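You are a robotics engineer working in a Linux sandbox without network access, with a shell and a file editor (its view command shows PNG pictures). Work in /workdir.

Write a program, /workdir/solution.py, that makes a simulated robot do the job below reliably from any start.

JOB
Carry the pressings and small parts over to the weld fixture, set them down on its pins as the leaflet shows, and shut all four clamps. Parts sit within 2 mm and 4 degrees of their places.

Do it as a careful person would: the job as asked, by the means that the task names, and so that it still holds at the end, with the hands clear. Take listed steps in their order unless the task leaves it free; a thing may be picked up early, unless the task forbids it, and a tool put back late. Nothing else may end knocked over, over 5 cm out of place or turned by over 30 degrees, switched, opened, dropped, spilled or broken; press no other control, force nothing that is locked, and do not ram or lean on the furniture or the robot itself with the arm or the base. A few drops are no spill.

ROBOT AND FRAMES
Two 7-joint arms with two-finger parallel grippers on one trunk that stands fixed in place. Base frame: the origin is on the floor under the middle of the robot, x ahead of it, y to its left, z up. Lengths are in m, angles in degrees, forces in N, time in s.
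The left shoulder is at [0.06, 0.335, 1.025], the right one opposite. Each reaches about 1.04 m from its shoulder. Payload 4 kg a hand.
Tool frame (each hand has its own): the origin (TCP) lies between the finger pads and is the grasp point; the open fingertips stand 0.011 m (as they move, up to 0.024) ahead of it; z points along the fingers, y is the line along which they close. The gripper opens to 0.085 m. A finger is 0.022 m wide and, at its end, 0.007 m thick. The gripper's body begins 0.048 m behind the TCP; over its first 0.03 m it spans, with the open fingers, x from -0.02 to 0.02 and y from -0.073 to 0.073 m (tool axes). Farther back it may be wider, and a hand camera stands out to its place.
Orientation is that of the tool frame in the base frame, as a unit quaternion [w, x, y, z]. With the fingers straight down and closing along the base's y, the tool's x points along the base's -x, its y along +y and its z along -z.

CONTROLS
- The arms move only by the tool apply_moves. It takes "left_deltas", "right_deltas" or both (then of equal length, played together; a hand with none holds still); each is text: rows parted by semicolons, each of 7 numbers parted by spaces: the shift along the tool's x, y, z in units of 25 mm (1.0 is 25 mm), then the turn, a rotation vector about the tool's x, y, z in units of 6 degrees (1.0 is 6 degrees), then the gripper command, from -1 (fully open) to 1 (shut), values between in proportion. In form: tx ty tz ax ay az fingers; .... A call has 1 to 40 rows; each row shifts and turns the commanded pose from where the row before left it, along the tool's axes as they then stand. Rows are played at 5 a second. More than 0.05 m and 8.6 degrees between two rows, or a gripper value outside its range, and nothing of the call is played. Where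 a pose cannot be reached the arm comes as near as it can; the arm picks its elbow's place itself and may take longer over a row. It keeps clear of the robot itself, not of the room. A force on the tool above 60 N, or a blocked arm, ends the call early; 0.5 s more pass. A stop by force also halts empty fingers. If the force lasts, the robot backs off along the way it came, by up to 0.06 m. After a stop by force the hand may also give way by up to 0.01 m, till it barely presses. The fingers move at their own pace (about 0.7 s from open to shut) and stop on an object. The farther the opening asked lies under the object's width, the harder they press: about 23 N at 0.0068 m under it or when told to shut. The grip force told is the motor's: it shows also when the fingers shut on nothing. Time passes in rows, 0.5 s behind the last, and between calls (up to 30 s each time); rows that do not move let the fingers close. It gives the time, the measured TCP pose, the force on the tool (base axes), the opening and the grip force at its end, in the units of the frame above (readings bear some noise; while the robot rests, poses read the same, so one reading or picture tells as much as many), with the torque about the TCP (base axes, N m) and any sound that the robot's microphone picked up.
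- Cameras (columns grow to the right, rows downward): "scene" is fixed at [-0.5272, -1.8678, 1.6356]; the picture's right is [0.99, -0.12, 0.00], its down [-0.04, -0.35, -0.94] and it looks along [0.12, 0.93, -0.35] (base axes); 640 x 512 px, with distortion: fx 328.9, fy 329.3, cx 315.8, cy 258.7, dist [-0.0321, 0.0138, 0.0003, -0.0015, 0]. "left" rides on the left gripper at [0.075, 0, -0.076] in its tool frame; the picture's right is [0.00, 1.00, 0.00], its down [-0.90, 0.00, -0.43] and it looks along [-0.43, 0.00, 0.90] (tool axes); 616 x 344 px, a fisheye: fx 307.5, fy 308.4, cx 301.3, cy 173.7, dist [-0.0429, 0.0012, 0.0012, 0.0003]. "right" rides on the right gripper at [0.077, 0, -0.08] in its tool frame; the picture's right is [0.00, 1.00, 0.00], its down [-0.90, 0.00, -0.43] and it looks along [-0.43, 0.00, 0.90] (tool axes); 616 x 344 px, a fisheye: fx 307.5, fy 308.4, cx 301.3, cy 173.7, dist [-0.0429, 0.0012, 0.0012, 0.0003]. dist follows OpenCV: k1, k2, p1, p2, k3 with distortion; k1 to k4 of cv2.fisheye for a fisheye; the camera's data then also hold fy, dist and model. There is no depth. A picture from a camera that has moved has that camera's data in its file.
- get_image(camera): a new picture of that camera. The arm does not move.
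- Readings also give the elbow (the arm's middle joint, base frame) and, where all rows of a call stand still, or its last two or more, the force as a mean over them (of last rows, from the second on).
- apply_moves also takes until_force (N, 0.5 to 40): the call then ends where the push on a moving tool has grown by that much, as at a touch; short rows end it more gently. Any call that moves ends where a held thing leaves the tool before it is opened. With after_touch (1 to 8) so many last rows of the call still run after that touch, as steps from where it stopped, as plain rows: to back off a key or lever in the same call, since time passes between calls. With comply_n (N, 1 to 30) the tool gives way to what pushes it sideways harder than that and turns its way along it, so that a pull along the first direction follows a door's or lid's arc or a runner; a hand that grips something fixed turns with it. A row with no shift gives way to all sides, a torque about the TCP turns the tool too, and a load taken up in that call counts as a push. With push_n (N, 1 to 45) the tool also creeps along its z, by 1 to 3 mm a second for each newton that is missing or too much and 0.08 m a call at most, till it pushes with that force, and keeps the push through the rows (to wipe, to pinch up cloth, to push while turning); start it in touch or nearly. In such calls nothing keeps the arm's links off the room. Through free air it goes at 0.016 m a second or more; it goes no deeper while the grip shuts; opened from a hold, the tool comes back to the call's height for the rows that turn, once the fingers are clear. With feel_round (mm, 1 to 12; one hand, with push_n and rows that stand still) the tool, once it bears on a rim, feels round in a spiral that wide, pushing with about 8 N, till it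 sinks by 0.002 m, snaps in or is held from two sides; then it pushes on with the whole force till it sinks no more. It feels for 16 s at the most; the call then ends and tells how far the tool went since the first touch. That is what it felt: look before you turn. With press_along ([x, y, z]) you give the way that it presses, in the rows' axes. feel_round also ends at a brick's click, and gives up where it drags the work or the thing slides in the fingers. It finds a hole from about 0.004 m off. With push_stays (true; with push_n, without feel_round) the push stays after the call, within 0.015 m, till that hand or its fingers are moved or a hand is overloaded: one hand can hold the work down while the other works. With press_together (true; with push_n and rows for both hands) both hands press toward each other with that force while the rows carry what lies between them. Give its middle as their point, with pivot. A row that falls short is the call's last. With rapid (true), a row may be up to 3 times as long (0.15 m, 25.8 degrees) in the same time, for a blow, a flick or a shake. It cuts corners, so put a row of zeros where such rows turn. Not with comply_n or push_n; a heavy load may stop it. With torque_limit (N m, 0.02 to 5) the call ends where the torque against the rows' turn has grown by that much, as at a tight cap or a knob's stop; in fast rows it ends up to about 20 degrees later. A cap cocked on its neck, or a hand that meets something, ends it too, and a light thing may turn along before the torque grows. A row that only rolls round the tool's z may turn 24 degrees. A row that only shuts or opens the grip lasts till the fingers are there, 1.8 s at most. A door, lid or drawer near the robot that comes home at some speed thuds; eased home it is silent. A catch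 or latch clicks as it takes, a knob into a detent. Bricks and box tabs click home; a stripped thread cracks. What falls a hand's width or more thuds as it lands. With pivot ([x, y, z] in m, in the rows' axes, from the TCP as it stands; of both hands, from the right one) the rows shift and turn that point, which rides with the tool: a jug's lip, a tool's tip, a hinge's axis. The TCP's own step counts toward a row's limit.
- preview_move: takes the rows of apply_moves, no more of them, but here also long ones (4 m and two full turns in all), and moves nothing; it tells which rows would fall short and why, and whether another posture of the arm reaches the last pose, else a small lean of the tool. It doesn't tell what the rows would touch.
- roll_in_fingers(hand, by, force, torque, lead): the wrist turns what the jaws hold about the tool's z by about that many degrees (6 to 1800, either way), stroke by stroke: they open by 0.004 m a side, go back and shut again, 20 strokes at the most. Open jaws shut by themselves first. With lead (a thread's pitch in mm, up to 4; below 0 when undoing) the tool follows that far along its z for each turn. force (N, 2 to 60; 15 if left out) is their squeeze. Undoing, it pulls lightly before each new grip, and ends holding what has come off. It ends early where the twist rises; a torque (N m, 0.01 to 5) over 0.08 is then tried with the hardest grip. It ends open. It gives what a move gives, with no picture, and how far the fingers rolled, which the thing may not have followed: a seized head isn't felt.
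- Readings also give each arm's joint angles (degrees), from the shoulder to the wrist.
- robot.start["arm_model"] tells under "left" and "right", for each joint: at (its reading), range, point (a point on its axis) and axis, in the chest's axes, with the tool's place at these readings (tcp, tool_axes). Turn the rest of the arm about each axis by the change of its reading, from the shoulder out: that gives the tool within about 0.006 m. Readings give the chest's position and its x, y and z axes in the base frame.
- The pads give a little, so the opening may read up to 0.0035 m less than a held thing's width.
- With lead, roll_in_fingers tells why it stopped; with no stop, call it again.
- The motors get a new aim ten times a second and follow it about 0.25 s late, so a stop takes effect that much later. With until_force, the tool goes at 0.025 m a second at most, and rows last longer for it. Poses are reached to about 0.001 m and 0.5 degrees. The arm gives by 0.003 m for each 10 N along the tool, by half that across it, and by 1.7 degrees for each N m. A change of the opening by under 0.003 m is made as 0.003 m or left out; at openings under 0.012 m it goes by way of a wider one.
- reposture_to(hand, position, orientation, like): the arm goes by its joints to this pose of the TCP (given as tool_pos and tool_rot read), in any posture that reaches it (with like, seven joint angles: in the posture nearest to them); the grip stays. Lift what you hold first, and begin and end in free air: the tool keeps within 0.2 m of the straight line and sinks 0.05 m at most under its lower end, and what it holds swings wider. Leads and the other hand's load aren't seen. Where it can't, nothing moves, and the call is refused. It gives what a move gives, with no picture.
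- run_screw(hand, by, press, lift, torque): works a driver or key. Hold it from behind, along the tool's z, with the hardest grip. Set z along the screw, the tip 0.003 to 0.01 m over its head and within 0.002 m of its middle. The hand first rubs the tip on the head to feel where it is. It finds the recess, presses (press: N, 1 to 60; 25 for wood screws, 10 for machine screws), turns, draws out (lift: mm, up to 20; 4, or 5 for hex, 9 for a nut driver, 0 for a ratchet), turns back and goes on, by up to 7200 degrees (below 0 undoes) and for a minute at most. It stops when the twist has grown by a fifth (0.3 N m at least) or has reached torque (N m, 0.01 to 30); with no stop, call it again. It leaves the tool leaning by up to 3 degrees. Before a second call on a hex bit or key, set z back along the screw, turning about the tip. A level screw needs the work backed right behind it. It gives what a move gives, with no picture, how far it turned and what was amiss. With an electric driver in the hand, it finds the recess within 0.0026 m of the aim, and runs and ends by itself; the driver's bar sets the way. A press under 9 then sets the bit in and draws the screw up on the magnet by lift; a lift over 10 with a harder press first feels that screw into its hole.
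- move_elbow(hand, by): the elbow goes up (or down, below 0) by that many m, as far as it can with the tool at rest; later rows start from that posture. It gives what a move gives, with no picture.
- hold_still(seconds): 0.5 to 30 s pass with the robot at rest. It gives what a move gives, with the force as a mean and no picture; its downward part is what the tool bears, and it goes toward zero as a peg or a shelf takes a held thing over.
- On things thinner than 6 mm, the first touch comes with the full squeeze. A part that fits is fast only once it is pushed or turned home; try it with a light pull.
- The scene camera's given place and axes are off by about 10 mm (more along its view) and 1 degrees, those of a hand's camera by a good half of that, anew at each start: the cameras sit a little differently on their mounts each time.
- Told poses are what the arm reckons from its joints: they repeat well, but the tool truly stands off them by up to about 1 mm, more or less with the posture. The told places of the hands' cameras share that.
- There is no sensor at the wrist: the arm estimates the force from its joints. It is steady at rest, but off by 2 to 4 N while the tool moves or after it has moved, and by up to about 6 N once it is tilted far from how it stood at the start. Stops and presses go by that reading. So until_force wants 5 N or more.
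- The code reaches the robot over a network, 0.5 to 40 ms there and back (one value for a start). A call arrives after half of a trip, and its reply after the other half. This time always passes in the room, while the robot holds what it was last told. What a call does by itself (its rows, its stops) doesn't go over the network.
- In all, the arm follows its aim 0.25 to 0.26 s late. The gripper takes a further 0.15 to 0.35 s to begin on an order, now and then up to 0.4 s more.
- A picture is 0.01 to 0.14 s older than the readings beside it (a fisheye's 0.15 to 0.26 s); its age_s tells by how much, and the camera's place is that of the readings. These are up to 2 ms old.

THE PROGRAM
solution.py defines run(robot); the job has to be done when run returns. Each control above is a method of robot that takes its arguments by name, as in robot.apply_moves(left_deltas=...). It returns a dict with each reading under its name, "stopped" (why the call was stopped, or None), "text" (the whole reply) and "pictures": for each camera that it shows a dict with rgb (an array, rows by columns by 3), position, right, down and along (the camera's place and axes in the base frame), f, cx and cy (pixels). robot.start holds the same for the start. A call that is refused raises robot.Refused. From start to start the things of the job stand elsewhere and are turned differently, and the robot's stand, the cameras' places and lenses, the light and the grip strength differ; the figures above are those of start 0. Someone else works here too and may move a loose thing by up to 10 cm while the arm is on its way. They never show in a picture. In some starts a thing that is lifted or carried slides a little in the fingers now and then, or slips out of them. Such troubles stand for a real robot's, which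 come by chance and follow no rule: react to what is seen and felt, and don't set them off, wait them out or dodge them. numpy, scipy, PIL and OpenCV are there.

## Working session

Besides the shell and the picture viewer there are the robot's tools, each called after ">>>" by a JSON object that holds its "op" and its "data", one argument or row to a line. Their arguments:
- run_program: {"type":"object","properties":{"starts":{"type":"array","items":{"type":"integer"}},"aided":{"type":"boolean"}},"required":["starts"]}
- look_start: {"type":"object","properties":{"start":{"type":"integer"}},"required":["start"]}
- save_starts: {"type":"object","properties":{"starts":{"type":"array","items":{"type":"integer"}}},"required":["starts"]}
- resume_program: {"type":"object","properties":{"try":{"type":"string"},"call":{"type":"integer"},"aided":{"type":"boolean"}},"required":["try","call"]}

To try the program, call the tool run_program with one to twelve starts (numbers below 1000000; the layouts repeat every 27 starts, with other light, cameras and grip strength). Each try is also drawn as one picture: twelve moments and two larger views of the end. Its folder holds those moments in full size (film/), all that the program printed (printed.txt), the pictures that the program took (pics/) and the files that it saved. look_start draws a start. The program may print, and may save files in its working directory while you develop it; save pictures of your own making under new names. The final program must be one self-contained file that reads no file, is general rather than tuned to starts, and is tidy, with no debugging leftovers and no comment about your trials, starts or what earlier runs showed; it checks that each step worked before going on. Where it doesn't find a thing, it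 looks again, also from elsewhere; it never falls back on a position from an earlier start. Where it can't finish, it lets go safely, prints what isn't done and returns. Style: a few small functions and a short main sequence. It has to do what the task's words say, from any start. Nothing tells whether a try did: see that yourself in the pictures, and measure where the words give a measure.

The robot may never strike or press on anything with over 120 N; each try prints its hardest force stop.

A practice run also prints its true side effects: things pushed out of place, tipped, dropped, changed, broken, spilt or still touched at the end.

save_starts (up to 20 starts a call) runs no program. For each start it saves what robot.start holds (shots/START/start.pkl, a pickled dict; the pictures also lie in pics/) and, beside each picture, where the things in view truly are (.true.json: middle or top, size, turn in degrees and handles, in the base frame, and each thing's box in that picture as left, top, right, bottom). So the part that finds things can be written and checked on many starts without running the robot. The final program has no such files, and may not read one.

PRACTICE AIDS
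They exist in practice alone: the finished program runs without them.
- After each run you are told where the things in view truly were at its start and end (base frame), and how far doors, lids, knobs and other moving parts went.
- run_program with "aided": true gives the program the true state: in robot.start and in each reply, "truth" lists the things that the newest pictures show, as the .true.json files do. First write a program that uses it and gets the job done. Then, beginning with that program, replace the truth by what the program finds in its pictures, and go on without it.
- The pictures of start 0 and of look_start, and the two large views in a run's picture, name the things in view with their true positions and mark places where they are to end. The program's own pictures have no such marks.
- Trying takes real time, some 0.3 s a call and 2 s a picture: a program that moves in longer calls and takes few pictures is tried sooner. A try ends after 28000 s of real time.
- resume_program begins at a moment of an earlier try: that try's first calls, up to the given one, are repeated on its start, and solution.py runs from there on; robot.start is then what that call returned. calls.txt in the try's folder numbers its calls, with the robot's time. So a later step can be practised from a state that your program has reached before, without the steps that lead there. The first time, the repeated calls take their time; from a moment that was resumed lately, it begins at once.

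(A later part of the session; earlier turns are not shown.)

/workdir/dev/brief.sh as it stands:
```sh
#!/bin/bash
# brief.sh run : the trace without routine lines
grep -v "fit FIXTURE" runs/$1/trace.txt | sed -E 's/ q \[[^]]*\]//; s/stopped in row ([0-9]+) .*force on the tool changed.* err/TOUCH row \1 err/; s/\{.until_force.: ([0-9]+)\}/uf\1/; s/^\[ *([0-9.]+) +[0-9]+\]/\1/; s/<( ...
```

>>> {"op": "run_program", "data": {
  "starts": [185,186,187,188,189,190,191,192,193,194,195,196]
}}

```text
start 185: the program ran to its end; ended at 545 s after 317 calls; force stops 0; side effects: none; picture: runs/026_start185/film.png
truly, at the start (base frame, m): black floor pressing middle [0.713, 0.283, 0.777], turned -22.0 degrees; silver reinforcement channel middle [0.538, -0.541, 0.748], turned 81.0 degrees; black cross member middle [0.715, -0.505, 0.779], turned 0.0 degrees; gold crush tube middle [0.508, -0.23, 0.753], turned -1.0 degrees; silver seat bracket middle [0.748, 0.179, 0.751], turned 148.0 degrees; coppered weld nut middle [0.61, 0.141, 0.747], turned 9.0 degrees; gold crush tube middle [0.665, 0.114, 0.753], turned -128.0 degrees; silver seat bracket middle [0.834, -0.399, 0.751], turned -118.0 degrees; coppered weld nut middle [0.583, -0.255, 0.747], turned 125.0 degrees; right front clamp lever middle [0.6, -0.228, 0.805], turned to 95.0 degrees (shut 0.0, open 95.0); left end clamp lever middle [0.715, 0.083, 0.835], turned to 95.0 degrees (shut 0.0, open 95.0); left front clamp lever middle [0.6, -0.012, 0.805], turned to 95.0 degrees (shut 0.0, open 95.0); right end clamp lever middle [0.715, -0.323, 0.835], turned to 95.0 degrees (shut 0.0, open 95.0)
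truly, at the end (base frame, m): black floor pressing middle [0.721, -0.12, 0.795], turned -90.0 degrees; silver reinforcement channel middle [0.715, -0.12, 0.792], turned 90.0 degrees; black cross member middle [0.715, -0.12, 0.799], turned 90.0 degrees; silver seat bracket middle [0.715, -0.05, 0.806], turned 90.0 degrees; coppered weld nut middle [0.715, -0.05, 0.823], turned -30.0 degrees; silver seat bracket middle [0.715, -0.19, 0.806], turned -90.0 degrees; coppered weld nut middle [0.715, -0.191, 0.823], turned 90.0 degrees
truly, parts that move: right front clamp lever turns from 0 (shut) to 95 (open) degrees: 95 at the start, -0 to 95 on the way, -0 at the end; left end clamp lever turns from 0 (shut) to 95 (open) degrees: 95 at the start, -0 to 95 on the way, -0 at the end; left front clamp lever turns from 0 (shut) to 95 (open) degrees: 95 at the start, -0 to 95 on the way, -0 at the end; right end clamp lever turns from 0 (shut) to 95 (open) degrees: 95 at the start, -0 to 95 on the way, -0 at the end

start 186: the program ran to its end; ended at 623 s after 339 calls; force stops 0; side effects: none; picture: runs/026_start186/film.png
truly, at the start (base frame, m): black floor pressing middle [0.715, 0.32, 0.777], turned 0.0 degrees; silver reinforcement channel middle [0.521, -0.343, 0.748], turned -83.0 degrees; black cross member middle [0.715, -0.455, 0.779], turned 0.0 degrees; gold crush tube middle [0.505, 0.089, 0.753], turned 156.0 degrees; silver seat bracket middle [0.582, 0.187, 0.751], turned -179.0 degrees; coppered weld nut middle [0.546, -0.031, 0.747], turned 10.0 degrees; gold crush tube middle [0.717, 0.195, 0.753], turned -158.0 degrees; silver seat bracket middle [0.773, -0.314, 0.751], turned -36.0 degrees; coppered weld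 nut middle [0.53, -0.094, 0.747], turned -89.0 degrees; right front clamp lever middle [0.6, -0.178, 0.805], turned to 95.0 degrees (shut 0.0, open 95.0); right end clamp lever middle [0.715, -0.273, 0.835], turned to 95.0 degrees (shut 0.0, open 95.0); left front clamp lever middle [0.6, 0.038, 0.805], turned to 95.0 degrees (shut 0.0, open 95.0); left end clamp lever middle [0.715, 0.133, 0.835], turned to 95.0 degrees (shut 0.0, open 95.0)
truly, at the end (base frame, m): black floor pressing middle [0.721, -0.07, 0.795], turned -90.0 degrees; silver reinforcement channel middle [0.715, -0.07, 0.792], turned -90.0 degrees; black cross member middle [0.715, -0.071, 0.799], turned 90.0 degrees; silver seat bracket middle [0.715, -0.001, 0.806], turned -90.0 degrees; coppered weld nut middle [0.715, 0.0, 0.823], turned 30.0 degrees; silver seat bracket middle [0.715, -0.141, 0.806], turned 90.0 degrees; coppered weld nut middle [0.715, -0.141, 0.823], turned -89.0 degrees
truly, parts that move: right front clamp lever turns from 0 (shut) to 95 (open) degrees: 95 at the start, -0 to 95 on the way, -0 at the end; right end clamp lever turns from 0 (shut) to 95 (open) degrees: 95 at the start, -0 to 95 on the way, -0 at the end; left front clamp lever turns from 0 (shut) to 95 (open) degrees: 95 at the start, -0 to 95 on the way, 0 at the end; left end clamp lever turns from 0 (shut) to 95 (open) degrees: 95 at the start, -0 to 95 on the way, -0 at the end

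start 187: the program ran to its end; ended at 539 s after 312 calls; force stops 0; side effects: none; picture: runs/026_start187/film.png
truly, at the start (base frame, m): black floor pressing middle [0.715, 0.37, 0.777], turned 0.0 degrees; silver reinforcement channel middle [0.526, -0.317, 0.748], turned -100.0 degrees; black cross member middle [0.715, -0.405, 0.779], turned 0.0 degrees; gold crush tube middle [0.847, 0.474, 0.753], turned 72.0 degrees; silver seat bracket middle [0.63, 0.231, 0.751], turned -115.0 degrees; coppered weld nut middle [0.573, 0.149, 0.747], turned -22.0 degrees; gold crush tube middle [0.568, 0.042, 0.753], turned -1.0 degrees; silver seat bracket middle [0.658, -0.281, 0.751], turned -103.0 degrees; coppered weld nut middle [0.521, -0.093, 0.747], turned 17.0 degrees; right front clamp lever middle [0.6, -0.128, 0.805], turned to 95.0 degrees (shut 0.0, open 95.0); right end clamp lever middle [0.715, -0.223, 0.835], turned to 95.0 degrees (shut 0.0, open 95.0); left front clamp lever middle [0.6, 0.088, 0.805], turned to 95.0 degrees (shut 0.0, open 95.0); left end clamp lever middle [0.715, 0.183, 0.835], turned to 95.0 degrees (shut 0.0, open 95.0)
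truly, at the end (base frame, m): black floor pressing middle [0.721, -0.02, 0.795], turned -90.0 degrees; silver reinforcement channel middle [0.715, -0.02, 0.792], turned -90.0 degrees; black cross member middle [0.715, -0.02, 0.799], turned 90.0 degrees; silver seat bracket middle [0.715, 0.049, 0.806], turned -91.0 degrees; coppered weld nut middle [0.715, 0.05, 0.823], turned -29.0 degrees; silver seat bracket middle [0.715, -0.091, 0.806], turned -91.0 degrees; coppered weld nut middle [0.715, -0.09, 0.823], turned 30.0 degrees
truly, parts that move: right front clamp lever turns from 0 (shut) to 95 (open) degrees: 95 at the start, -0 to 95 on the way, -0 at the end; right end clamp lever turns from 0 (shut) to 95 (open) degrees: 95 at the start, -0 to 95 on the way, -0 at the end; left front clamp lever turns from 0 (shut) to 95 (open) degrees: 95 at the start, -0 to 95 on the way, -0 at the end; left end clamp lever turns from 0 (shut) to 95 (open) degrees: 95 at the start, -0 to 95 on the way, -0 at the end

start 188: the program ran to its end; ended at 616 s after 351 calls; force stops 0; side effects: none; picture: runs/026_start188/film.png
truly, at the start (base frame, m): black floor pressing middle [0.715, 0.47, 0.777], turned 0.0 degrees; silver reinforcement channel middle [0.551, -0.217, 0.748], turned -88.0 degrees; black cross member middle [0.715, -0.305, 0.779], turned 0.0 degrees; gold crush tube middle [0.758, 0.31, 0.753], turned -89.0 degrees; silver seat bracket middle [0.532, -0.01, 0.751], turned 138.0 degrees; gold crush tube middle [0.574, 0.143, 0.753], turned 135.0 degrees; silver seat bracket middle [0.636, -0.19, 0.751], turned 106.0 degrees; coppered weld nut middle [0.787, -0.166, 0.747], turned -151.0 degrees; left front clamp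 lever middle [0.6, 0.188, 0.805], turned to 95.0 degrees (shut 0.0, open 95.0); left end clamp lever middle [0.715, 0.283, 0.835], turned to 95.0 degrees (shut 0.0, open 95.0); right front clamp lever middle [0.6, -0.028, 0.805], turned to 95.0 degrees (shut 0.0, open 95.0); right end clamp lever middle [0.715, -0.123, 0.835], turned to 95.0 degrees (shut 0.0, open 95.0)
truly, at the end (base frame, m): black floor pressing middle [0.721, 0.08, 0.795], turned -90.0 degrees; silver reinforcement channel middle [0.715, 0.08, 0.792], turned -90.0 degrees; black cross member middle [0.715, 0.08, 0.799], turned 90.0 degrees; silver seat bracket middle [0.715, 0.15, 0.806], turned 90.0 degrees; coppered weld nut middle [0.715, 0.15, 0.823], turned -90.0 degrees; silver seat bracket middle [0.715, 0.009, 0.806], turned 89.0 degrees; coppered weld nut middle [0.715, 0.01, 0.823], turned -150.0 degrees
truly, parts that move: left front clamp lever turns from 0 (shut) to 95 (open) degrees: 95 at the start, -0 to 95 on the way, -0 at the end; left end clamp lever turns from 0 (shut) to 95 (open) degrees: 95 at the start, -0 to 95 on the way, -0 at the end; right front clamp lever turns from 0 (shut) to 95 (open) degrees: 95 at the start, -0 to 95 on the way, -0 at the end; right end clamp lever turns from 0 (shut) to 95 (open) degrees: 95 at the start, -0 to 95 on the way, -0 at the end

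start 189: the program ran to its end; ended at 567 s after 310 calls; force stops 0; side effects: none; picture: runs/026_start189/film.png
truly, at the start (base frame, m): black floor pressing middle [0.715, 0.32, 0.777], turned 0.0 degrees; silver reinforcement channel middle [0.553, -0.522, 0.748], turned 80.0 degrees; black cross member middle [0.715, -0.455, 0.779], turned 0.0 degrees; gold crush tube middle [0.547, 0.059, 0.753], turned -42.0 degrees; silver seat bracket middle [0.547, -0.16, 0.751], turned -160.0 degrees; coppered weld nut middle [0.761, 0.228, 0.747], turned -34.0 degrees; gold crush tube middle [0.574, 0.225, 0.753], turned -116.0 degrees; silver seat bracket middle [0.812, -0.346, 0.751], turned -11.0 degrees; coppered weld nut middle [0.526, -0.298, 0.747], turned 109.0 degrees; right front clamp lever middle [0.6, -0.178, 0.805], turned to 95.0 degrees (shut 0.0, open 95.0); right end clamp lever middle [0.715, -0.273, 0.835], turned to 95.0 degrees (shut 0.0, open 95.0); left front clamp lever middle [0.6, 0.038, 0.805], turned to 95.0 degrees (shut 0.0, open 95.0); left end clamp lever middle [0.715, 0.133, 0.835], turned to 95.0 degrees (shut 0.0, open 95.0)
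truly, at the end (base frame, m): black floor pressing middle [0.721, -0.07, 0.795], turned -90.0 degrees; silver reinforcement channel middle [0.715, -0.07, 0.792], turned -90.0 degrees; black cross member middle [0.715, -0.07, 0.799], turned 90.0 degrees; silver seat bracket middle [0.716, 0.0, 0.806], turned -90.0 degrees; coppered weld nut middle [0.715, 0.0, 0.823], turned -90.0 degrees; silver seat bracket middle [0.715, -0.14, 0.806], turned 90.0 degrees; coppered weld nut middle [0.715, -0.14, 0.823], turned 149.0 degrees
truly, parts that move: right front clamp lever turns from 0 (shut) to 95 (open) degrees: 95 at the start, -0 to 95 on the way, -0 at the end; right end clamp lever turns from 0 (shut) to 95 (open) degrees: 95 at the start, -0 to 95 on the way, 0 at the end; left front clamp lever turns from 0 (shut) to 95 (open) degrees: 95 at the start, -0 to 95 on the way, -0 at the end; left end clamp lever turns from 0 (shut) to 95 (open) degrees: 95 at the start, -0 to 95 on the way, -0 at the end

start 190: the program ran to its end; ended at 706 s after 369 calls; force stops 0; side effects: none; picture: runs/026_start190/film.png
truly, at the start (base frame, m): black floor pressing middle [0.715, 0.42, 0.777], turned 0.0 degrees; silver reinforcement channel middle [0.749, -0.452, 0.748], turned 152.0 degrees; black cross member middle [0.715, -0.355, 0.779], turned 0.0 degrees; gold crush tube middle [0.529, 0.136, 0.753], turned 88.0 degrees; silver seat bracket middle [0.675, 0.523, 0.751], turned 67.0 degrees; coppered weld nut middle [0.57, -0.06, 0.747], turned 140.0 degrees; gold crush tube middle [0.739, 0.26, 0.753], turned 89.0 degrees; silver seat bracket middle [0.812, -0.228, 0.751], turned 76.0 degrees; coppered weld nut middle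 [0.697, -0.3, 0.747], turned -21.0 degrees; left front clamp lever middle [0.6, 0.138, 0.805], turned to 95.0 degrees (shut 0.0, open 95.0); left end clamp lever middle [0.715, 0.233, 0.835], turned to 95.0 degrees (shut 0.0, open 95.0); right front clamp lever middle [0.6, -0.078, 0.805], turned to 95.0 degrees (shut 0.0, open 95.0)
truly, at the end (base frame, m): black floor pressing middle [0.721, 0.03, 0.795], turned -90.0 degrees; silver reinforcement channel middle [0.715, 0.03, 0.792], turned -90.0 degrees; black cross member middle [0.715, 0.03, 0.799], turned 90.0 degrees; silver seat bracket middle [0.715, 0.1, 0.806], turned -90.0 degrees; coppered weld nut middle [0.715, 0.099, 0.823], turned -150.0 degrees; silver seat bracket middle [0.715, -0.041, 0.806], turned 89.0 degrees; coppered weld nut middle [0.715, -0.04, 0.823], turned 31.0 degrees
truly, parts that move: left front clamp lever turns from 0 (shut) to 95 (open) degrees: 95 at the start, -0 to 95 on the way, -0 at the end; left end clamp lever turns from 0 (shut) to 95 (open) degrees: 95 at the start, -0 to 95 on the way, -0 at the end; right front clamp lever turns from 0 (shut) to 95 (open) degrees: 95 at the start, -0 to 95 on the way, -0 at the end; right end clamp lever turns from 0 (shut) to 95 (open) degrees: 95 at the start, -0 to 95 on the way, -0 at the end

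start 191: the program ran to its end; ended at 664 s after 367 calls; force stops 0; side effects: none; picture: runs/026_start191/film.png
truly, at the start (base frame, m): black floor pressing middle [0.715, 0.37, 0.777], turned 0.0 degrees; silver reinforcement channel middle [0.541, -0.354, 0.748], turned -91.0 degrees; black cross member middle [0.715, -0.405, 0.779], turned 0.0 degrees; gold crush tube middle [0.6, 0.28, 0.753], turned -147.0 degrees; silver seat bracket middle [0.813, 0.482, 0.751], turned -105.0 degrees; coppered weld nut middle [0.524, 0.366, 0.747], turned 34.0 degrees; gold crush tube middle [0.547, 0.231, 0.753], turned 155.0 degrees; silver seat bracket middle [0.618, -0.273, 0.751], turned 170.0 degrees; coppered weld nut middle [0.54, -0.212, 0.747], turned 115.0 degrees; left front clamp lever middle [0.6, 0.088, 0.805], turned to 95.0 degrees (shut 0.0, open 95.0); left end clamp lever middle [0.715, 0.183, 0.835], turned to 95.0 degrees (shut 0.0, open 95.0); right front clamp lever middle [0.6, -0.128, 0.805], turned to 95.0 degrees (shut 0.0, open 95.0); right end clamp lever middle [0.715, -0.223, 0.835], turned to 95.0 degrees (shut 0.0, open 95.0)
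truly, at the end (base frame, m): black floor pressing middle [0.721, -0.02, 0.795], turned -90.0 degrees; silver reinforcement channel middle [0.715, -0.02, 0.792], turned -90.0 degrees; black cross member middle [0.715, -0.02, 0.799], turned 90.0 degrees; silver seat bracket middle [0.715, 0.05, 0.806], turned -90.0 degrees; coppered weld nut middle [0.715, 0.05, 0.823], turned 30.0 degrees; silver seat bracket middle [0.715, -0.09, 0.806], turned -90.0 degrees; coppered weld nut middle [0.715, -0.09, 0.823], turned 151.0 degrees
truly, parts that move: left front clamp lever turns from 0 (shut) to 95 (open) degrees: 95 at the start, -0 to 95 on the way, -0 at the end; left end clamp lever turns from 0 (shut) to 95 (open) degrees: 95 at the start, -0 to 95 on the way, -0 at the end; right front clamp lever turns from 0 (shut) to 95 (open) degrees: 95 at the start, -0 to 95 on the way, -0 at the end; right end clamp lever turns from 0 (shut) to 95 (open) degrees: 95 at the start, -0 to 95 on the way, -0 at the end

start 192: the program ran to its end; ended at 592 s after 327 calls; force stops 0; side effects: none; picture: runs/026_start192/film.png
truly, at the start (base frame, m): black floor pressing middle [0.767, -0.244, 0.777], turned -45.0 degrees; silver reinforcement channel middle [0.052, -0.727, 0.748], turned -133.0 degrees; black cross member middle [0.219, -0.792, 0.779], turned -45.0 degrees; gold crush tube middle [0.579, -0.22, 0.753], turned 89.0 degrees; silver seat bracket middle [0.693, -0.355, 0.751], turned 66.0 degrees; coppered weld nut middle [0.595, -0.138, 0.747], turned 151.0 degrees; gold crush tube middle [0.406, -0.344, 0.753], turned -34.0 degrees; silver seat bracket middle [0.213, -0.636, 0.751], turned 124.0 degrees; coppered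 weld nut middle [0.449, -0.331, 0.747], turned -126.0 degrees; right front clamp lever middle [0.334, -0.515, 0.805], turned to 95.0 degrees (shut 0.0, open 95.0); left front clamp lever middle [0.487, -0.362, 0.805], turned to 95.0 degrees (shut 0.0, open 95.0); right end clamp lever middle [0.348, -0.663, 0.835], turned to 95.0 degrees (shut 0.0, open 95.0); left end clamp lever middle [0.635, -0.376, 0.835], turned to 95.0 degrees (shut 0.0, open 95.0)
truly, at the end (base frame, m): black floor pressing middle [0.495, -0.524, 0.795], turned -135.0 degrees; silver reinforcement channel middle [0.491, -0.52, 0.792], turned 45.0 degrees; black cross member middle [0.491, -0.52, 0.799], turned 45.0 degrees; gold crush tube middle [0.541, -0.47, 0.799], turned 28.0 degrees; silver seat bracket middle [0.54, -0.47, 0.806], turned 45.0 degrees; coppered weld nut middle [0.541, -0.47, 0.823], turned 105.0 degrees; gold crush tube middle [0.442, -0.569, 0.799], turned -80.0 degrees; silver seat bracket middle [0.442, -0.569, 0.806], turned -135.0 degrees; coppered weld nut middle [0.442, -0.569, 0.823], turned -137.0 degrees; right end clamp lever middle [0.38, -0.632, 0.862], turned to -0.0 degrees (shut 0.0, open 95.0); right front clamp lever middle [0.365, -0.546, 0.835], turned to -0.0 degrees (shut 0.0, open 95.0); left front clamp lever middle [0.518, -0.393, 0.835], turned to 0.0 degrees (shut 0.0, open 95.0); left end clamp lever middle [0.603, -0.408, 0.862], turned to 0.0 degrees (shut 0.0, open 95.0)
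truly, parts that move: right front clamp lever turns from 0 (shut) to 95 (open) degrees: 95 at the start, -0 to 95 on the way, -0 at the end; left front clamp lever turns from 0 (shut) to 95 (open) degrees: 95 at the start, -0 to 95 on the way, 0 at the end; right end clamp lever turns from 0 (shut) to 95 (open) degrees: 95 at the start, -0 to 95 on the way, -0 at the end; left end clamp lever turns from 0 (shut) to 95 (open) degrees: 95 at the start, -0 to 95 on the way, 0 at the end

start 193: the program ran to its end; ended at 572 s after 323 calls; force stops 0; side effects: none; picture: runs/026_start193/film.png
truly, at the start (base frame, m): black floor pressing middle [0.715, 0.37, 0.777], turned 0.0 degrees; silver reinforcement channel middle [0.526, -0.388, 0.748], turned -92.0 degrees; black cross member middle [0.715, -0.405, 0.779], turned 0.0 degrees; gold crush tube middle [0.547, -0.025, 0.753], turned -32.0 degrees; silver seat bracket middle [0.693, 0.256, 0.751], turned -130.0 degrees; coppered weld nut middle [0.531, 0.14, 0.747], turned -57.0 degrees; gold crush tube middle [0.796, 0.228, 0.753], turned -129.0 degrees; silver seat bracket middle [0.874, -0.279, 0.751], turned -126.0 degrees; coppered weld nut middle [0.554, -0.217, 0.747], turned 135.0 degrees; left front clamp lever middle [0.6, 0.088, 0.805], turned to 95.0 degrees (shut 0.0, open 95.0); left end clamp lever middle [0.715, 0.183, 0.835], turned to 95.0 degrees (shut 0.0, open 95.0); right front clamp lever middle [0.6, -0.128, 0.805], turned to 95.0 degrees (shut 0.0, open 95.0); right end clamp lever middle [0.715, -0.223, 0.835], turned to 95.0 degrees (shut 0.0, open 95.0)
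truly, at the end (base frame, m): black floor pressing middle [0.721, -0.02, 0.795], turned -90.0 degrees; silver reinforcement channel middle [0.715, -0.02, 0.792], turned -90.0 degrees; black cross member middle [0.715, -0.02, 0.799], turned 90.0 degrees; silver seat bracket middle [0.715, 0.05, 0.806], turned -90.0 degrees; coppered weld nut middle [0.715, 0.05, 0.823], turned -29.0 degrees; silver seat bracket middle [0.715, -0.09, 0.806], turned -90.0 degrees; coppered weld nut middle [0.715, -0.09, 0.823], turned 150.0 degrees
truly, parts that move: left front clamp lever turns from 0 (shut) to 95 (open) degrees: 95 at the start, -0 to 95 on the way, -0 at the end; left end clamp lever turns from 0 (shut) to 95 (open) degrees: 95 at the start, -0 to 95 on the way, -0 at the end; right front clamp lever turns from 0 (shut) to 95 (open) degrees: 95 at the start, -0 to 95 on the way, -0 at the end; right end clamp lever turns from 0 (shut) to 95 (open) degrees: 95 at the start, -0 to 95 on the way, -0 at the end

start 194: the program ran to its end; ended at 640 s after 341 calls; force stops 0; side effects: none; picture: runs/026_start194/film.png
truly, at the start (base frame, m): black floor pressing middle [0.715, 0.37, 0.777], turned 0.0 degrees; silver reinforcement channel middle [0.55, -0.366, 0.748], turned -91.0 degrees; black cross member middle [0.715, -0.405, 0.779], turned 0.0 degrees; gold crush tube middle [0.578, -0.115, 0.753], turned 15.0 degrees; silver seat bracket middle [0.566, 0.225, 0.751], turned 164.0 degrees; coppered weld nut middle [0.539, 0.023, 0.747], turned 142.0 degrees; gold crush tube middle [0.513, 0.297, 0.753], turned 21.0 degrees; silver seat bracket middle [0.741, -0.304, 0.751], turned -150.0 degrees; coppered weld nut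 middle [0.63, -0.254, 0.747], turned 149.0 degrees; left front clamp lever middle [0.6, 0.088, 0.805], turned to 95.0 degrees (shut 0.0, open 95.0); right front clamp lever middle [0.6, -0.128, 0.805], turned to 95.0 degrees (shut 0.0, open 95.0); left end clamp lever middle [0.715, 0.183, 0.835], turned to 95.0 degrees (shut 0.0, open 95.0); right end clamp lever middle [0.715, -0.223, 0.835], turned to 95.0 degrees (shut 0.0, open 95.0)
truly, at the end (base frame, m): black floor pressing middle [0.721, -0.02, 0.795], turned -90.0 degrees; silver reinforcement channel middle [0.715, -0.02, 0.792], turned -90.0 degrees; black cross member middle [0.715, -0.02, 0.799], turned 90.0 degrees; silver seat bracket middle [0.715, 0.05, 0.806], turned 90.0 degrees; coppered weld nut middle [0.715, 0.05, 0.823], turned 149.0 degrees; silver seat bracket middle [0.716, -0.09, 0.806], turned -90.0 degrees; coppered weld nut middle [0.715, -0.09, 0.823], turned 151.0 degrees
truly, parts that move: left front clamp lever turns from 0 (shut) to 95 (open) degrees: 95 at the start, -0 to 95 on the way, -0 at the end; right front clamp lever turns from 0 (shut) to 95 (open) degrees: 95 at the start, -0 to 95 on the way, -0 at the end; left end clamp lever turns from 0 (shut) to 95 (open) degrees: 95 at the start, -0 to 95 on the way, -0 at the end; right end clamp lever turns from 0 (shut) to 95 (open) degrees: 95 at the start, -0 to 95 on the way, -0 at the end

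start 195: the program ran to its end; ended at 691 s after 380 calls; force stops 0; side effects: none; picture: runs/026_start195/film.png
truly, at the start (base frame, m): black floor pressing middle [0.715, 0.32, 0.777], turned 0.0 degrees; silver reinforcement channel middle [0.53, -0.286, 0.748], turned 110.0 degrees; black cross member middle [0.715, -0.455, 0.779], turned 0.0 degrees; gold crush tube middle [0.581, 0.174, 0.753], turned 86.0 degrees; silver seat bracket middle [0.733, 0.166, 0.751], turned 74.0 degrees; coppered weld nut middle [0.564, 0.055, 0.747], turned 18.0 degrees; gold crush tube middle [0.647, 0.179, 0.753], turned -39.0 degrees; silver seat bracket middle [0.693, -0.351, 0.751], turned 133.0 degrees; coppered weld nut middle [0.811, -0.324, 0.747], turned 40.0 degrees; left front clamp lever middle [0.6, 0.038, 0.805], turned to 95.0 degrees (shut 0.0, open 95.0); right front clamp lever middle [0.6, -0.178, 0.805], turned to 95.0 degrees (shut 0.0, open 95.0); left end clamp lever middle [0.715, 0.133, 0.835], turned to 95.0 degrees (shut 0.0, open 95.0); right end clamp lever middle [0.715, -0.273, 0.835], turned to 95.0 degrees (shut 0.0, open 95.0)
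truly, at the end (base frame, m): black floor pressing middle [0.721, -0.07, 0.795], turned -90.0 degrees; silver reinforcement channel middle [0.715, -0.07, 0.792], turned 90.0 degrees; black cross member middle [0.715, -0.07, 0.799], turned 90.0 degrees; silver seat bracket middle [0.715, 0.0, 0.806], turned 90.0 degrees; coppered weld nut middle [0.715, -0.001, 0.823], turned 30.0 degrees; silver seat bracket middle [0.715, -0.14, 0.806], turned 90.0 degrees; coppered weld nut middle [0.715, -0.14, 0.823], turned -88.0 degrees
truly, parts that move: left front clamp lever turns from 0 (shut) to 95 (open) degrees: 95 at the start, -0 to 95 on the way, 0.1 at the end; right front clamp lever turns from 0 (shut) to 95 (open) degrees: 95 at the start, -0 to 95 on the way, 0 at the end; left end clamp lever turns from 0 (shut) to 95 (open) degrees: 95 at the start, -0 to 95 on the way, -0 at the end; right end clamp lever turns from 0 (shut) to 95 (open) degrees: 95 at the start, -0 to 95 on the way, -0 at the end

start 196: the program ran to its end; ended at 538 s after 309 calls; force stops 0; side effects: none; picture: runs/026_start196/film.png
truly, at the start (base frame, m): black floor pressing middle [0.682, 0.335, 0.777], turned 5.0 degrees; silver reinforcement channel middle [0.65, -0.555, 0.748], turned -179.0 degrees; black cross member middle [0.715, -0.455, 0.779], turned 0.0 degrees; gold crush tube middle [0.632, 0.213, 0.753], turned 124.0 degrees; silver seat bracket middle [0.72, 0.258, 0.751], turned -95.0 degrees; coppered weld nut middle [0.573, -0.055, 0.747], turned 166.0 degrees; gold crush tube middle [0.541, 0.017, 0.753], turned 173.0 degrees; silver seat bracket middle [0.857, -0.229, 0.751], turned -32.0 degrees; coppered weld nut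 middle [0.594, 0.0, 0.747], turned -123.0 degrees; right front clamp lever middle [0.6, -0.178, 0.805], turned to 95.0 degrees (shut 0.0, open 95.0); left front clamp lever middle [0.6, 0.038, 0.805], turned to 95.0 degrees (shut 0.0, open 95.0); left end clamp lever middle [0.715, 0.133, 0.835], turned to 95.0 degrees (shut 0.0, open 95.0); right end clamp lever middle [0.715, -0.273, 0.835], turned to 95.0 degrees (shut 0.0, open 95.0)
truly, at the end (base frame, m): black floor pressing middle [0.721, -0.07, 0.795], turned -90.0 degrees; silver reinforcement channel middle [0.715, -0.07, 0.792], turned -90.0 degrees; black cross member middle [0.715, -0.07, 0.799], turned 90.0 degrees; silver seat bracket middle [0.715, 0.0, 0.806], turned -90.0 degrees; coppered weld nut middle [0.715, -0.14, 0.823], turned 150.0 degrees; silver seat bracket middle [0.715, -0.139, 0.806], turned -90.0 degrees; coppered weld nut middle [0.715, 0.0, 0.823], turned -90.0 degrees
truly, parts that move: right front clamp lever turns from 0 (shut) to 95 (open) degrees: 95 at the start, -0 to 95 on the way, -0 at the end; left front clamp lever turns from 0 (shut) to 95 (open) degrees: 95 at the start, -0 to 95 on the way, 0 at the end; left end clamp lever turns from 0 (shut) to 95 (open) degrees: 95 at the start, -0 to 95 on the way, -0 at the end; right end clamp lever turns from 0 (shut) to 95 (open) degrees: 95 at the start, -0 to 95 on the way, 0 at the end
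```

```bash
cd /workdir; python3 dev/story.py $(ls runs | grep ^026) | cut -c1-400; cat runs/026_*/printed.txt | head; grep -h "refit<let_go" runs/02[456]_*/trace.txt | awk '{for(i=1;i<=NF;i++) if($i=="q") print $(i-2), $(i+1)}' | sort | awk '{a[$1]=a[$1]" "$2} END{for(k in a){n=split(a[k],x," "); print k, n, "min", x[1], x[2], x[3], "med", x[int(n/2)]}}'; grep -h "match explore" runs/02[456]_*/trace.txt | awk '{for(i=1;i<=NF;i++) if($i=="match") print $(i+2), $(i+3)}' | sort | awk '{a[$1]=a[$1]" "$2} END{for(k in a){n=split(a[k],x," "); print k, n, "min", x[1], x[2], x[3], "med", x[int(n/2)]}}'; grep -h "fit FIXTURE calibrate" runs/02[456]_*/trace.txt | awk '{for(i=1;i<=NF;i++) if($i=="q") print $(i+1)}' | sort | head -5 | xargs
```

```text
== 026_start185
92.0 FLOOR -4,397 y67 c14.0 l w2 t44>-0,0| W1.5 FAIL:lower:touch
== 026_start186
139.2 CHANNEL -194,-274 y7 c4.6 l w31 t36>0,0| => #28 CHANNEL -182,-176 y7 (:.73 1:.45 2:.47) TRUE 
== 026_start187

== 026_start188
276.1 BRACKET -183,-90 y48 c6.7 l w48 t10>0,70| W49.6 FAIL:lower:touch
367.5 NUT 61,510 y-1 c0.8 l w19 t20>0,70| => #62 NUT -25,482 y3 (:.67 1:.50 2:.36) TRUE 
== 026_start189

== 026_start190
243.6 TUBE -186,107 y1 c1.5 l w17.3 t20>-0,-70| W0.0 FAIL:sweep:reach => #39 TUBE -194,20 y-4 (:.83) TRUE 
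== 026_start191
86.8 FLOOR 0,384 y90 c8.2 l w2 t44>0,-0| W1.9 FAIL:climb:left => #25 FLOOR 0,-1 y-0 (:.60) TRUE 
== 026_start192
124.0 CHANNEL -161,-456 y3 c4.1 r w31 t20>0,0| FAIL:pick_up:touch => #25 CHANNEL -180,-378 y-176 (:.66 1:.42 2:.43) TRUE 
== 026_start193

== 026_start194
286.9 BRACKET -150,244 y74 c6.3 l w48 t10>-0,70| => #48 BRACKET -192,322 y70 (:.71) TRUE 
== 026_start195
171.8 TUBE -69,249 y2 c1.4 l w17.3 t20>-0,70| W0.0 => #33 TUBE -103,292 y-5 (:.76) TRUE 
469.1 NUT 97,-255 y15 c0.8 r w19 t20>0,-70| W19.2 FAIL:sweep:left => #72 NUT 69,-210 y20 (:.68 1:.42 2:.33) TRUE 
== 026_start196

NUT 72 min 0.61 0.62 0.63 med 0.73
BRACKET 72 min 0.31 0.42 0.46 med 0.73
CHANNEL 36 min 0.36 0.42 0.42 med 0.64
CROSS 37 min 0.20 0.26 0.26 med 0.39
TUBE 72 min 0.51 0.51 0.51 med 0.72
FLOOR 36 min 0.57 0.61 0.63 med 0.82
NUT 72 min 0.56 0.57 0.60 med 0.72
BRACKET 72 min 0.63 0.63 0.65 med 0.74
CHANNEL 36 min 0.58 0.61 0.61 med 0.71
CROSS 36 min 0.67 0.69 0.69 med 0.75
TUBE 72 min 0.61 0.66 0.66 med 0.83
FLOOR 36 min 0.62 0.63 0.64 med 0.69
0.57 0.59 0.60 0.62 0.63
```

```bash
cd /workdir; awk '/PLAN FLOOR/{f=1} f{print} /SOUGHT/{exit}' runs/026_start191/trace.txt | grep -v "fit FLOOR see_in\|refit<measure\|reposture\|look #" | cut -c1-270 | head -30; echo; grep -B6 -A8 "lower<install.*FAIL" runs/026_start188/trace.txt | grep -v "see_in\|lever"| cut -c1-290; echo;  grep -B4 -A3 "lower<install.*FAIL" runs/026_start185/trace.txt | grep -v "see_in\|lever"| cut -c1-290
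```

```text
[ 86.8  212] PLAN FLOOR [  0.1 384.   23.7] yaw 90.0 tilt 0.0 cost 8.2 left w 2 tilt 44 twist -12 -80 to [ 0. -0. 42.] yaw -0.0 tilt 2.0 out [0. 0. 0.] [0. 0. 0.]
[108.0  226]   move sweep<close_in 6   err [ 0.5 -0.6 -0.7 -0.3  0.3 -0.2] F [-0.3 -0.8 -0.2] w 85.1 at [-10. 446. 200.] q [-26  33 -18 103  -2   2  16] 
[110.6  232]   move close_in<carry 4   err [-0.1 -0.2  0.4 -0.2 -0.2  0.2] F [ 0.3 -0.2  0.1] w 24.0 at [-10. 445.  98.] q [-24  44 -16 107  -1 -13  17] 
[110.6  236]   skim 0,383:74 -2,357:113 -3,331:129 -5,306:169 -7,282:169 -8,258:168 -9,234:168 -10,211:168 -11,189:168 -11,167:167 -11,145:167 -11,124:167 -10,102:167 -9,81:166 -8,61:166 -6,41:166 -3,20:166 -0,-0:165
[114.8  239]   move pick_up<carry 10 {'until_force': 10}  err [-0.6  0.5 -0.4  0.3  0.3 -0.2] F [ 0.2 -0.5  0.5] w 24.0 at [-10. 444.  53.] q [-23  50 -16 108   0 -20  17] 
[116.1  242]   move grip<pick_up 1   err [-0.7  0.6 -0.4  0.2  0.2  0.1] F [ 0.1 -0.8  0.5] w 1.9 at [-10. 444.  53.] q [-23  50 -15 108   0 -20  17] 
[118.4  246]   move pick_up<carry 9 {'until_force': 20}  err [-0.  -0.8 -0.4  0.1  0.  -0.2] F [-0.3 -0.1 -5. ] w 1.9 at [-10. 445.  99.] q [-23  44 -16 107  -1 -13  16] 
[123.1  253]   move sweep<carry 20   err [-0.1 -2.4 -0.2  0.8  0.4  0.1] F [ 0.5  0.4 -6.5] w 1.9 at [ 61.  10. 205.] q [  1  74 -62  25  18  72  74] 
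[123.1  258]   in hand [  2.5  -1.7 169.1] yaw 0.3 tilt 5.6 slid [ 0.  -1.  -0.5  0.7 -0.4 -0. ]
[123.1  258]     fit FIXTURE fixture_in<lower q 0.04 moved [-0.6  0.6 -0.   0.   0.  -0. ] [-0.6  0.6 -0. ] yaw -0.0 tilt 0.0 
[125.6  260]   move lower<install 3   err [-0.3  0.3 -1.2 -0.2 -0.2 -0. ] F [-0.5 -0.8 -7.1] w 1.9 at [ 60.  12. 144.] q [  2  80 -61  22  17  73  77] 
[125.6  264]   in hand [ -0.4   2.1 111.9] yaw -0.1 tilt 2.5 slid [-0. -0.  0.  0.  0.  0.]
[125.6  264]     fit FIXTURE fixture_in<lower q 0.37 moved [-0.7 -0.1 -0.4  0.1  0.2  0.2] [-0.7 -0.1 -0.4] yaw 0.2 tilt 0.2 
[127.5  265]   move climb<put_back 3  FAIL stopped in row 1 (left hand): the held thing left the tool; the commanded pose is now the  err [-31.9   2.5  32.3  -0.2  -0.1  -0.1] F [-0.5  0.6 -0.5] w 0.0 at [ 59.  12. 159.] q [  2  79 -61  21  17  75  76] 
[127.5  265] SEEK floor pressing
[134.4  273]   move sweep<park 31   err [-0.7 -0.3  0.6 -0.2  0.2 -0.1] F [0.7 0.2 0.8] w 0.0 at [-435.  559.  319.] q [-87 -17 -29 119 -16  57  22] 
[142.8  282]   move sweep<look_at 16   err [ 0.8 -0.4 -0.4 -0.   0.4 -0.1] F [ 1.4  0.9 -0.8] w 85.1 at [ -4.  29. 189.] q [ 47  50  18  62  18  49 -63] 
[147.9  290]   move sweep<look_at 17   err [-0.1 -0.3 -0.1 -0.  -0.2  0. ] F [-0.1  2.6 -0.5] w 85.1 at [ 31. -47. 188.] q [ -8  58 -46  59  14  49  46] 
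[147.9  303]   match search<seek FLOOR 0.64 [-0.7 -1.3 40.4] yaw -0.1 tilt 0.9
[156.3  310]   move sweep<inspect 7   err [-1.4  0.9  1.9 -0.   0.2 -0.1] F [-0.5  1.7 -1.5] w 85.1 at [ -35. -188.  309.] q [-41  59 -71  69   4  58  71] 
[157.7  312]   move inspect<seek 1   err [-1.1  0.2 -0.1 -0.   0.2 -0.1] F [ 1.1  2.6 -2.2] w 85.1 at [ -36. -189.  310.] q [-41  59 -71  70   4  58  71] 
[159.5  316]   move climb<inspect 1   err [0. 0. 0. 0. 0. 0.] F [ 1.1  2.6 -2. ] w 85.1 at [ -36. -189.  310.] q [-41  59 -71  70   4  58  71] 
[165.8  322]   move sweep<inspect 24   err [-0.9  0.8 -0.3  0.3  0.1 -0.1] F [1.7 2.6 2.3] w 85.1 at [-161.   77.  311.] q [ 96  62  86  75 -17  58 -59] 
[167.2  325]   move inspect<seek 1   err [-0.2  0.6 -0.9  0.2  0.1 -0. ] F [0.9 3.5 1.6] w 85.1 at [-161.   77.  312.] q [ 96  62  86  74 -17  58 -59] 
[168.9  328]   move climb<inspect 1   err [-0.1  0.   0.1  0.   0.   0. ] F [0.8 3.5 1.6] w 85.1 at [-161.   77.  311.] q [ 96  62  86  74 -17  58 -59] 
[172.3  331]   move sweep<inspect 13   err [-0.2  0.9 -0.4 -0.1 -0.1  0.1] F [-0.2  3.1 -2.4] w 85.1 at [-160.  -86.  311.] q [ 36   8  13 125  21  -8 -20] 
[173.0  332]   move inspect<seek 1   err [-0.3  0.6 -0.2 -0.1 -0.1  0.1] F [ 0.6  2.7 -1.4] w 85.1 at [-160.  -85.  311.] q [ 36   8  13 125  21  -8 -21] 
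[174.8  336]   move climb<inspect 1   err [ 0.1  0.  -0.1  0.   0.   0. ] F [ 0.7  2.6 -1.3] w 85.1 at [-160.  -85.  311.] q [ 36   8  13 125  21  -8 -21] 
[174.8  337]   match search<inspect FLOOR 0.60 [ 0.4 -0.7 37.8] yaw -0.1 tilt 3.4
[174.8  337] SOUGHT floor pressing True FLOOR [ 0.4 -0.7 37.8] yaw -0.1 tilt 3.4

[318.3  560]   in hand [ -2.   66.2 112.1] yaw 179.1 tilt 9.3 slid [ 2.9  1.3  0.7 -0.3 -6.   0. ]
[318.3  560]     fit FIXTURE fixture_in<lower q 0.40 moved [-0.1  0.2 -0.4  0.1  0.   0. ] [-0.1  0.2 -0.4] yaw 0.0 tilt 0.1 
[320.5  561]   move lower<install 2   err [-0.2 -0.3 -0.6  0.4 -0.1 -0. ] F [-1.6 -1.6 -1.9] w 49.6 at [ -0.  75. 140.] q [  0  56 -29  55  17  65  69] 
[323.2  566]   move lower<install 12 {'until_force': 10} FAIL stopped in row 11 (left hand): the force on the tool changed by as much as was asked; the  err [  4.1  -2.4 -19.9   0.2   0.1   0. ] F [-0.4 -0.3 -1.9] w 49.6 at [ -0.  74. 104.] q [  0  58 -28  57  18  61  69] 
[325.3  569]   move lower<install 8 {'until_force': 25}  err [-0.1  0.2 -1.9  0.2  0.1  0. ] F [-1.  -1.4 -2.9] w 49.6 at [ -1.  75. 141.] q [  0  56 -29  55  17  65  69] 
[325.3  572] look #48 left lower<install 
[325.3  572]   in hand [  2.2  71.7 111.2] yaw -180.0 tilt 6.2 slid [0.2 0.1 0.5 0.  0.  0. ]
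[325.3  573]     fit FIXTURE fixture_in<lower q 0.45 moved [ 0.5  0.5 -0.1  0.1 -0.1  0.1] [ 0.5  0.5 -0.1] yaw 0.1 tilt 0.1 
[328.2  575]   move lower<install 2   err [-0.3  0.  -0.9 -0.1 -0.4 -0. ] F [-1.3 -1.4 -2.6] w 49.6 at [  0.  74. 141.] q [  2  61 -28  42  16  78  71] 
[328.2  579] look #49 left lower<install 

[131.2  259] look #20 left lower<install 
[131.2  259]   in hand [  0.   -0.1 110.1] yaw -0.2 tilt 9.0 slid [ 0.7 -1.3 -2.7  0.5 -1.3  0. ]
[131.2  259]     fit FIXTURE fixture_in<lower q 0.11 moved [ 0.2 -0.5 -0.2  0.  -0.   0.1] [ 0.2 -0.5 -0.2] yaw 0.1 tilt 0.0 
[136.2  265]   move lower<install 15 {'until_force': 10} FAIL stopped in row 15 (left hand): the force on the tool changed by as much as was asked; the  err [ 4.7 -2.1 -5.   0.   0.1  0.2] F [ 3.5 -2.1 -4.5] w 1.9 at [58. 11. 88.] q [ 11  83 -54  22  13  61  78] 
[137.7  268]   move grip<let_go 1   err [-0.2  2.2 -0.5  0.   0.   0. ] F [0.7 0.  0.3] w 24.1 at [55. 12. 88.] q [ 10  83 -54  24  13  60  78] 
[139.1  269]   move let_go<install 4   err [-0.2  2.3 -0.4  0.   0.2 -0.4] F [1.4 0.2 1. ] w 24.1 at [ 52.  12. 158.] q [  9  76 -53  27  13  60  74] 
[139.1  272] look #21 left let_go<install 
```

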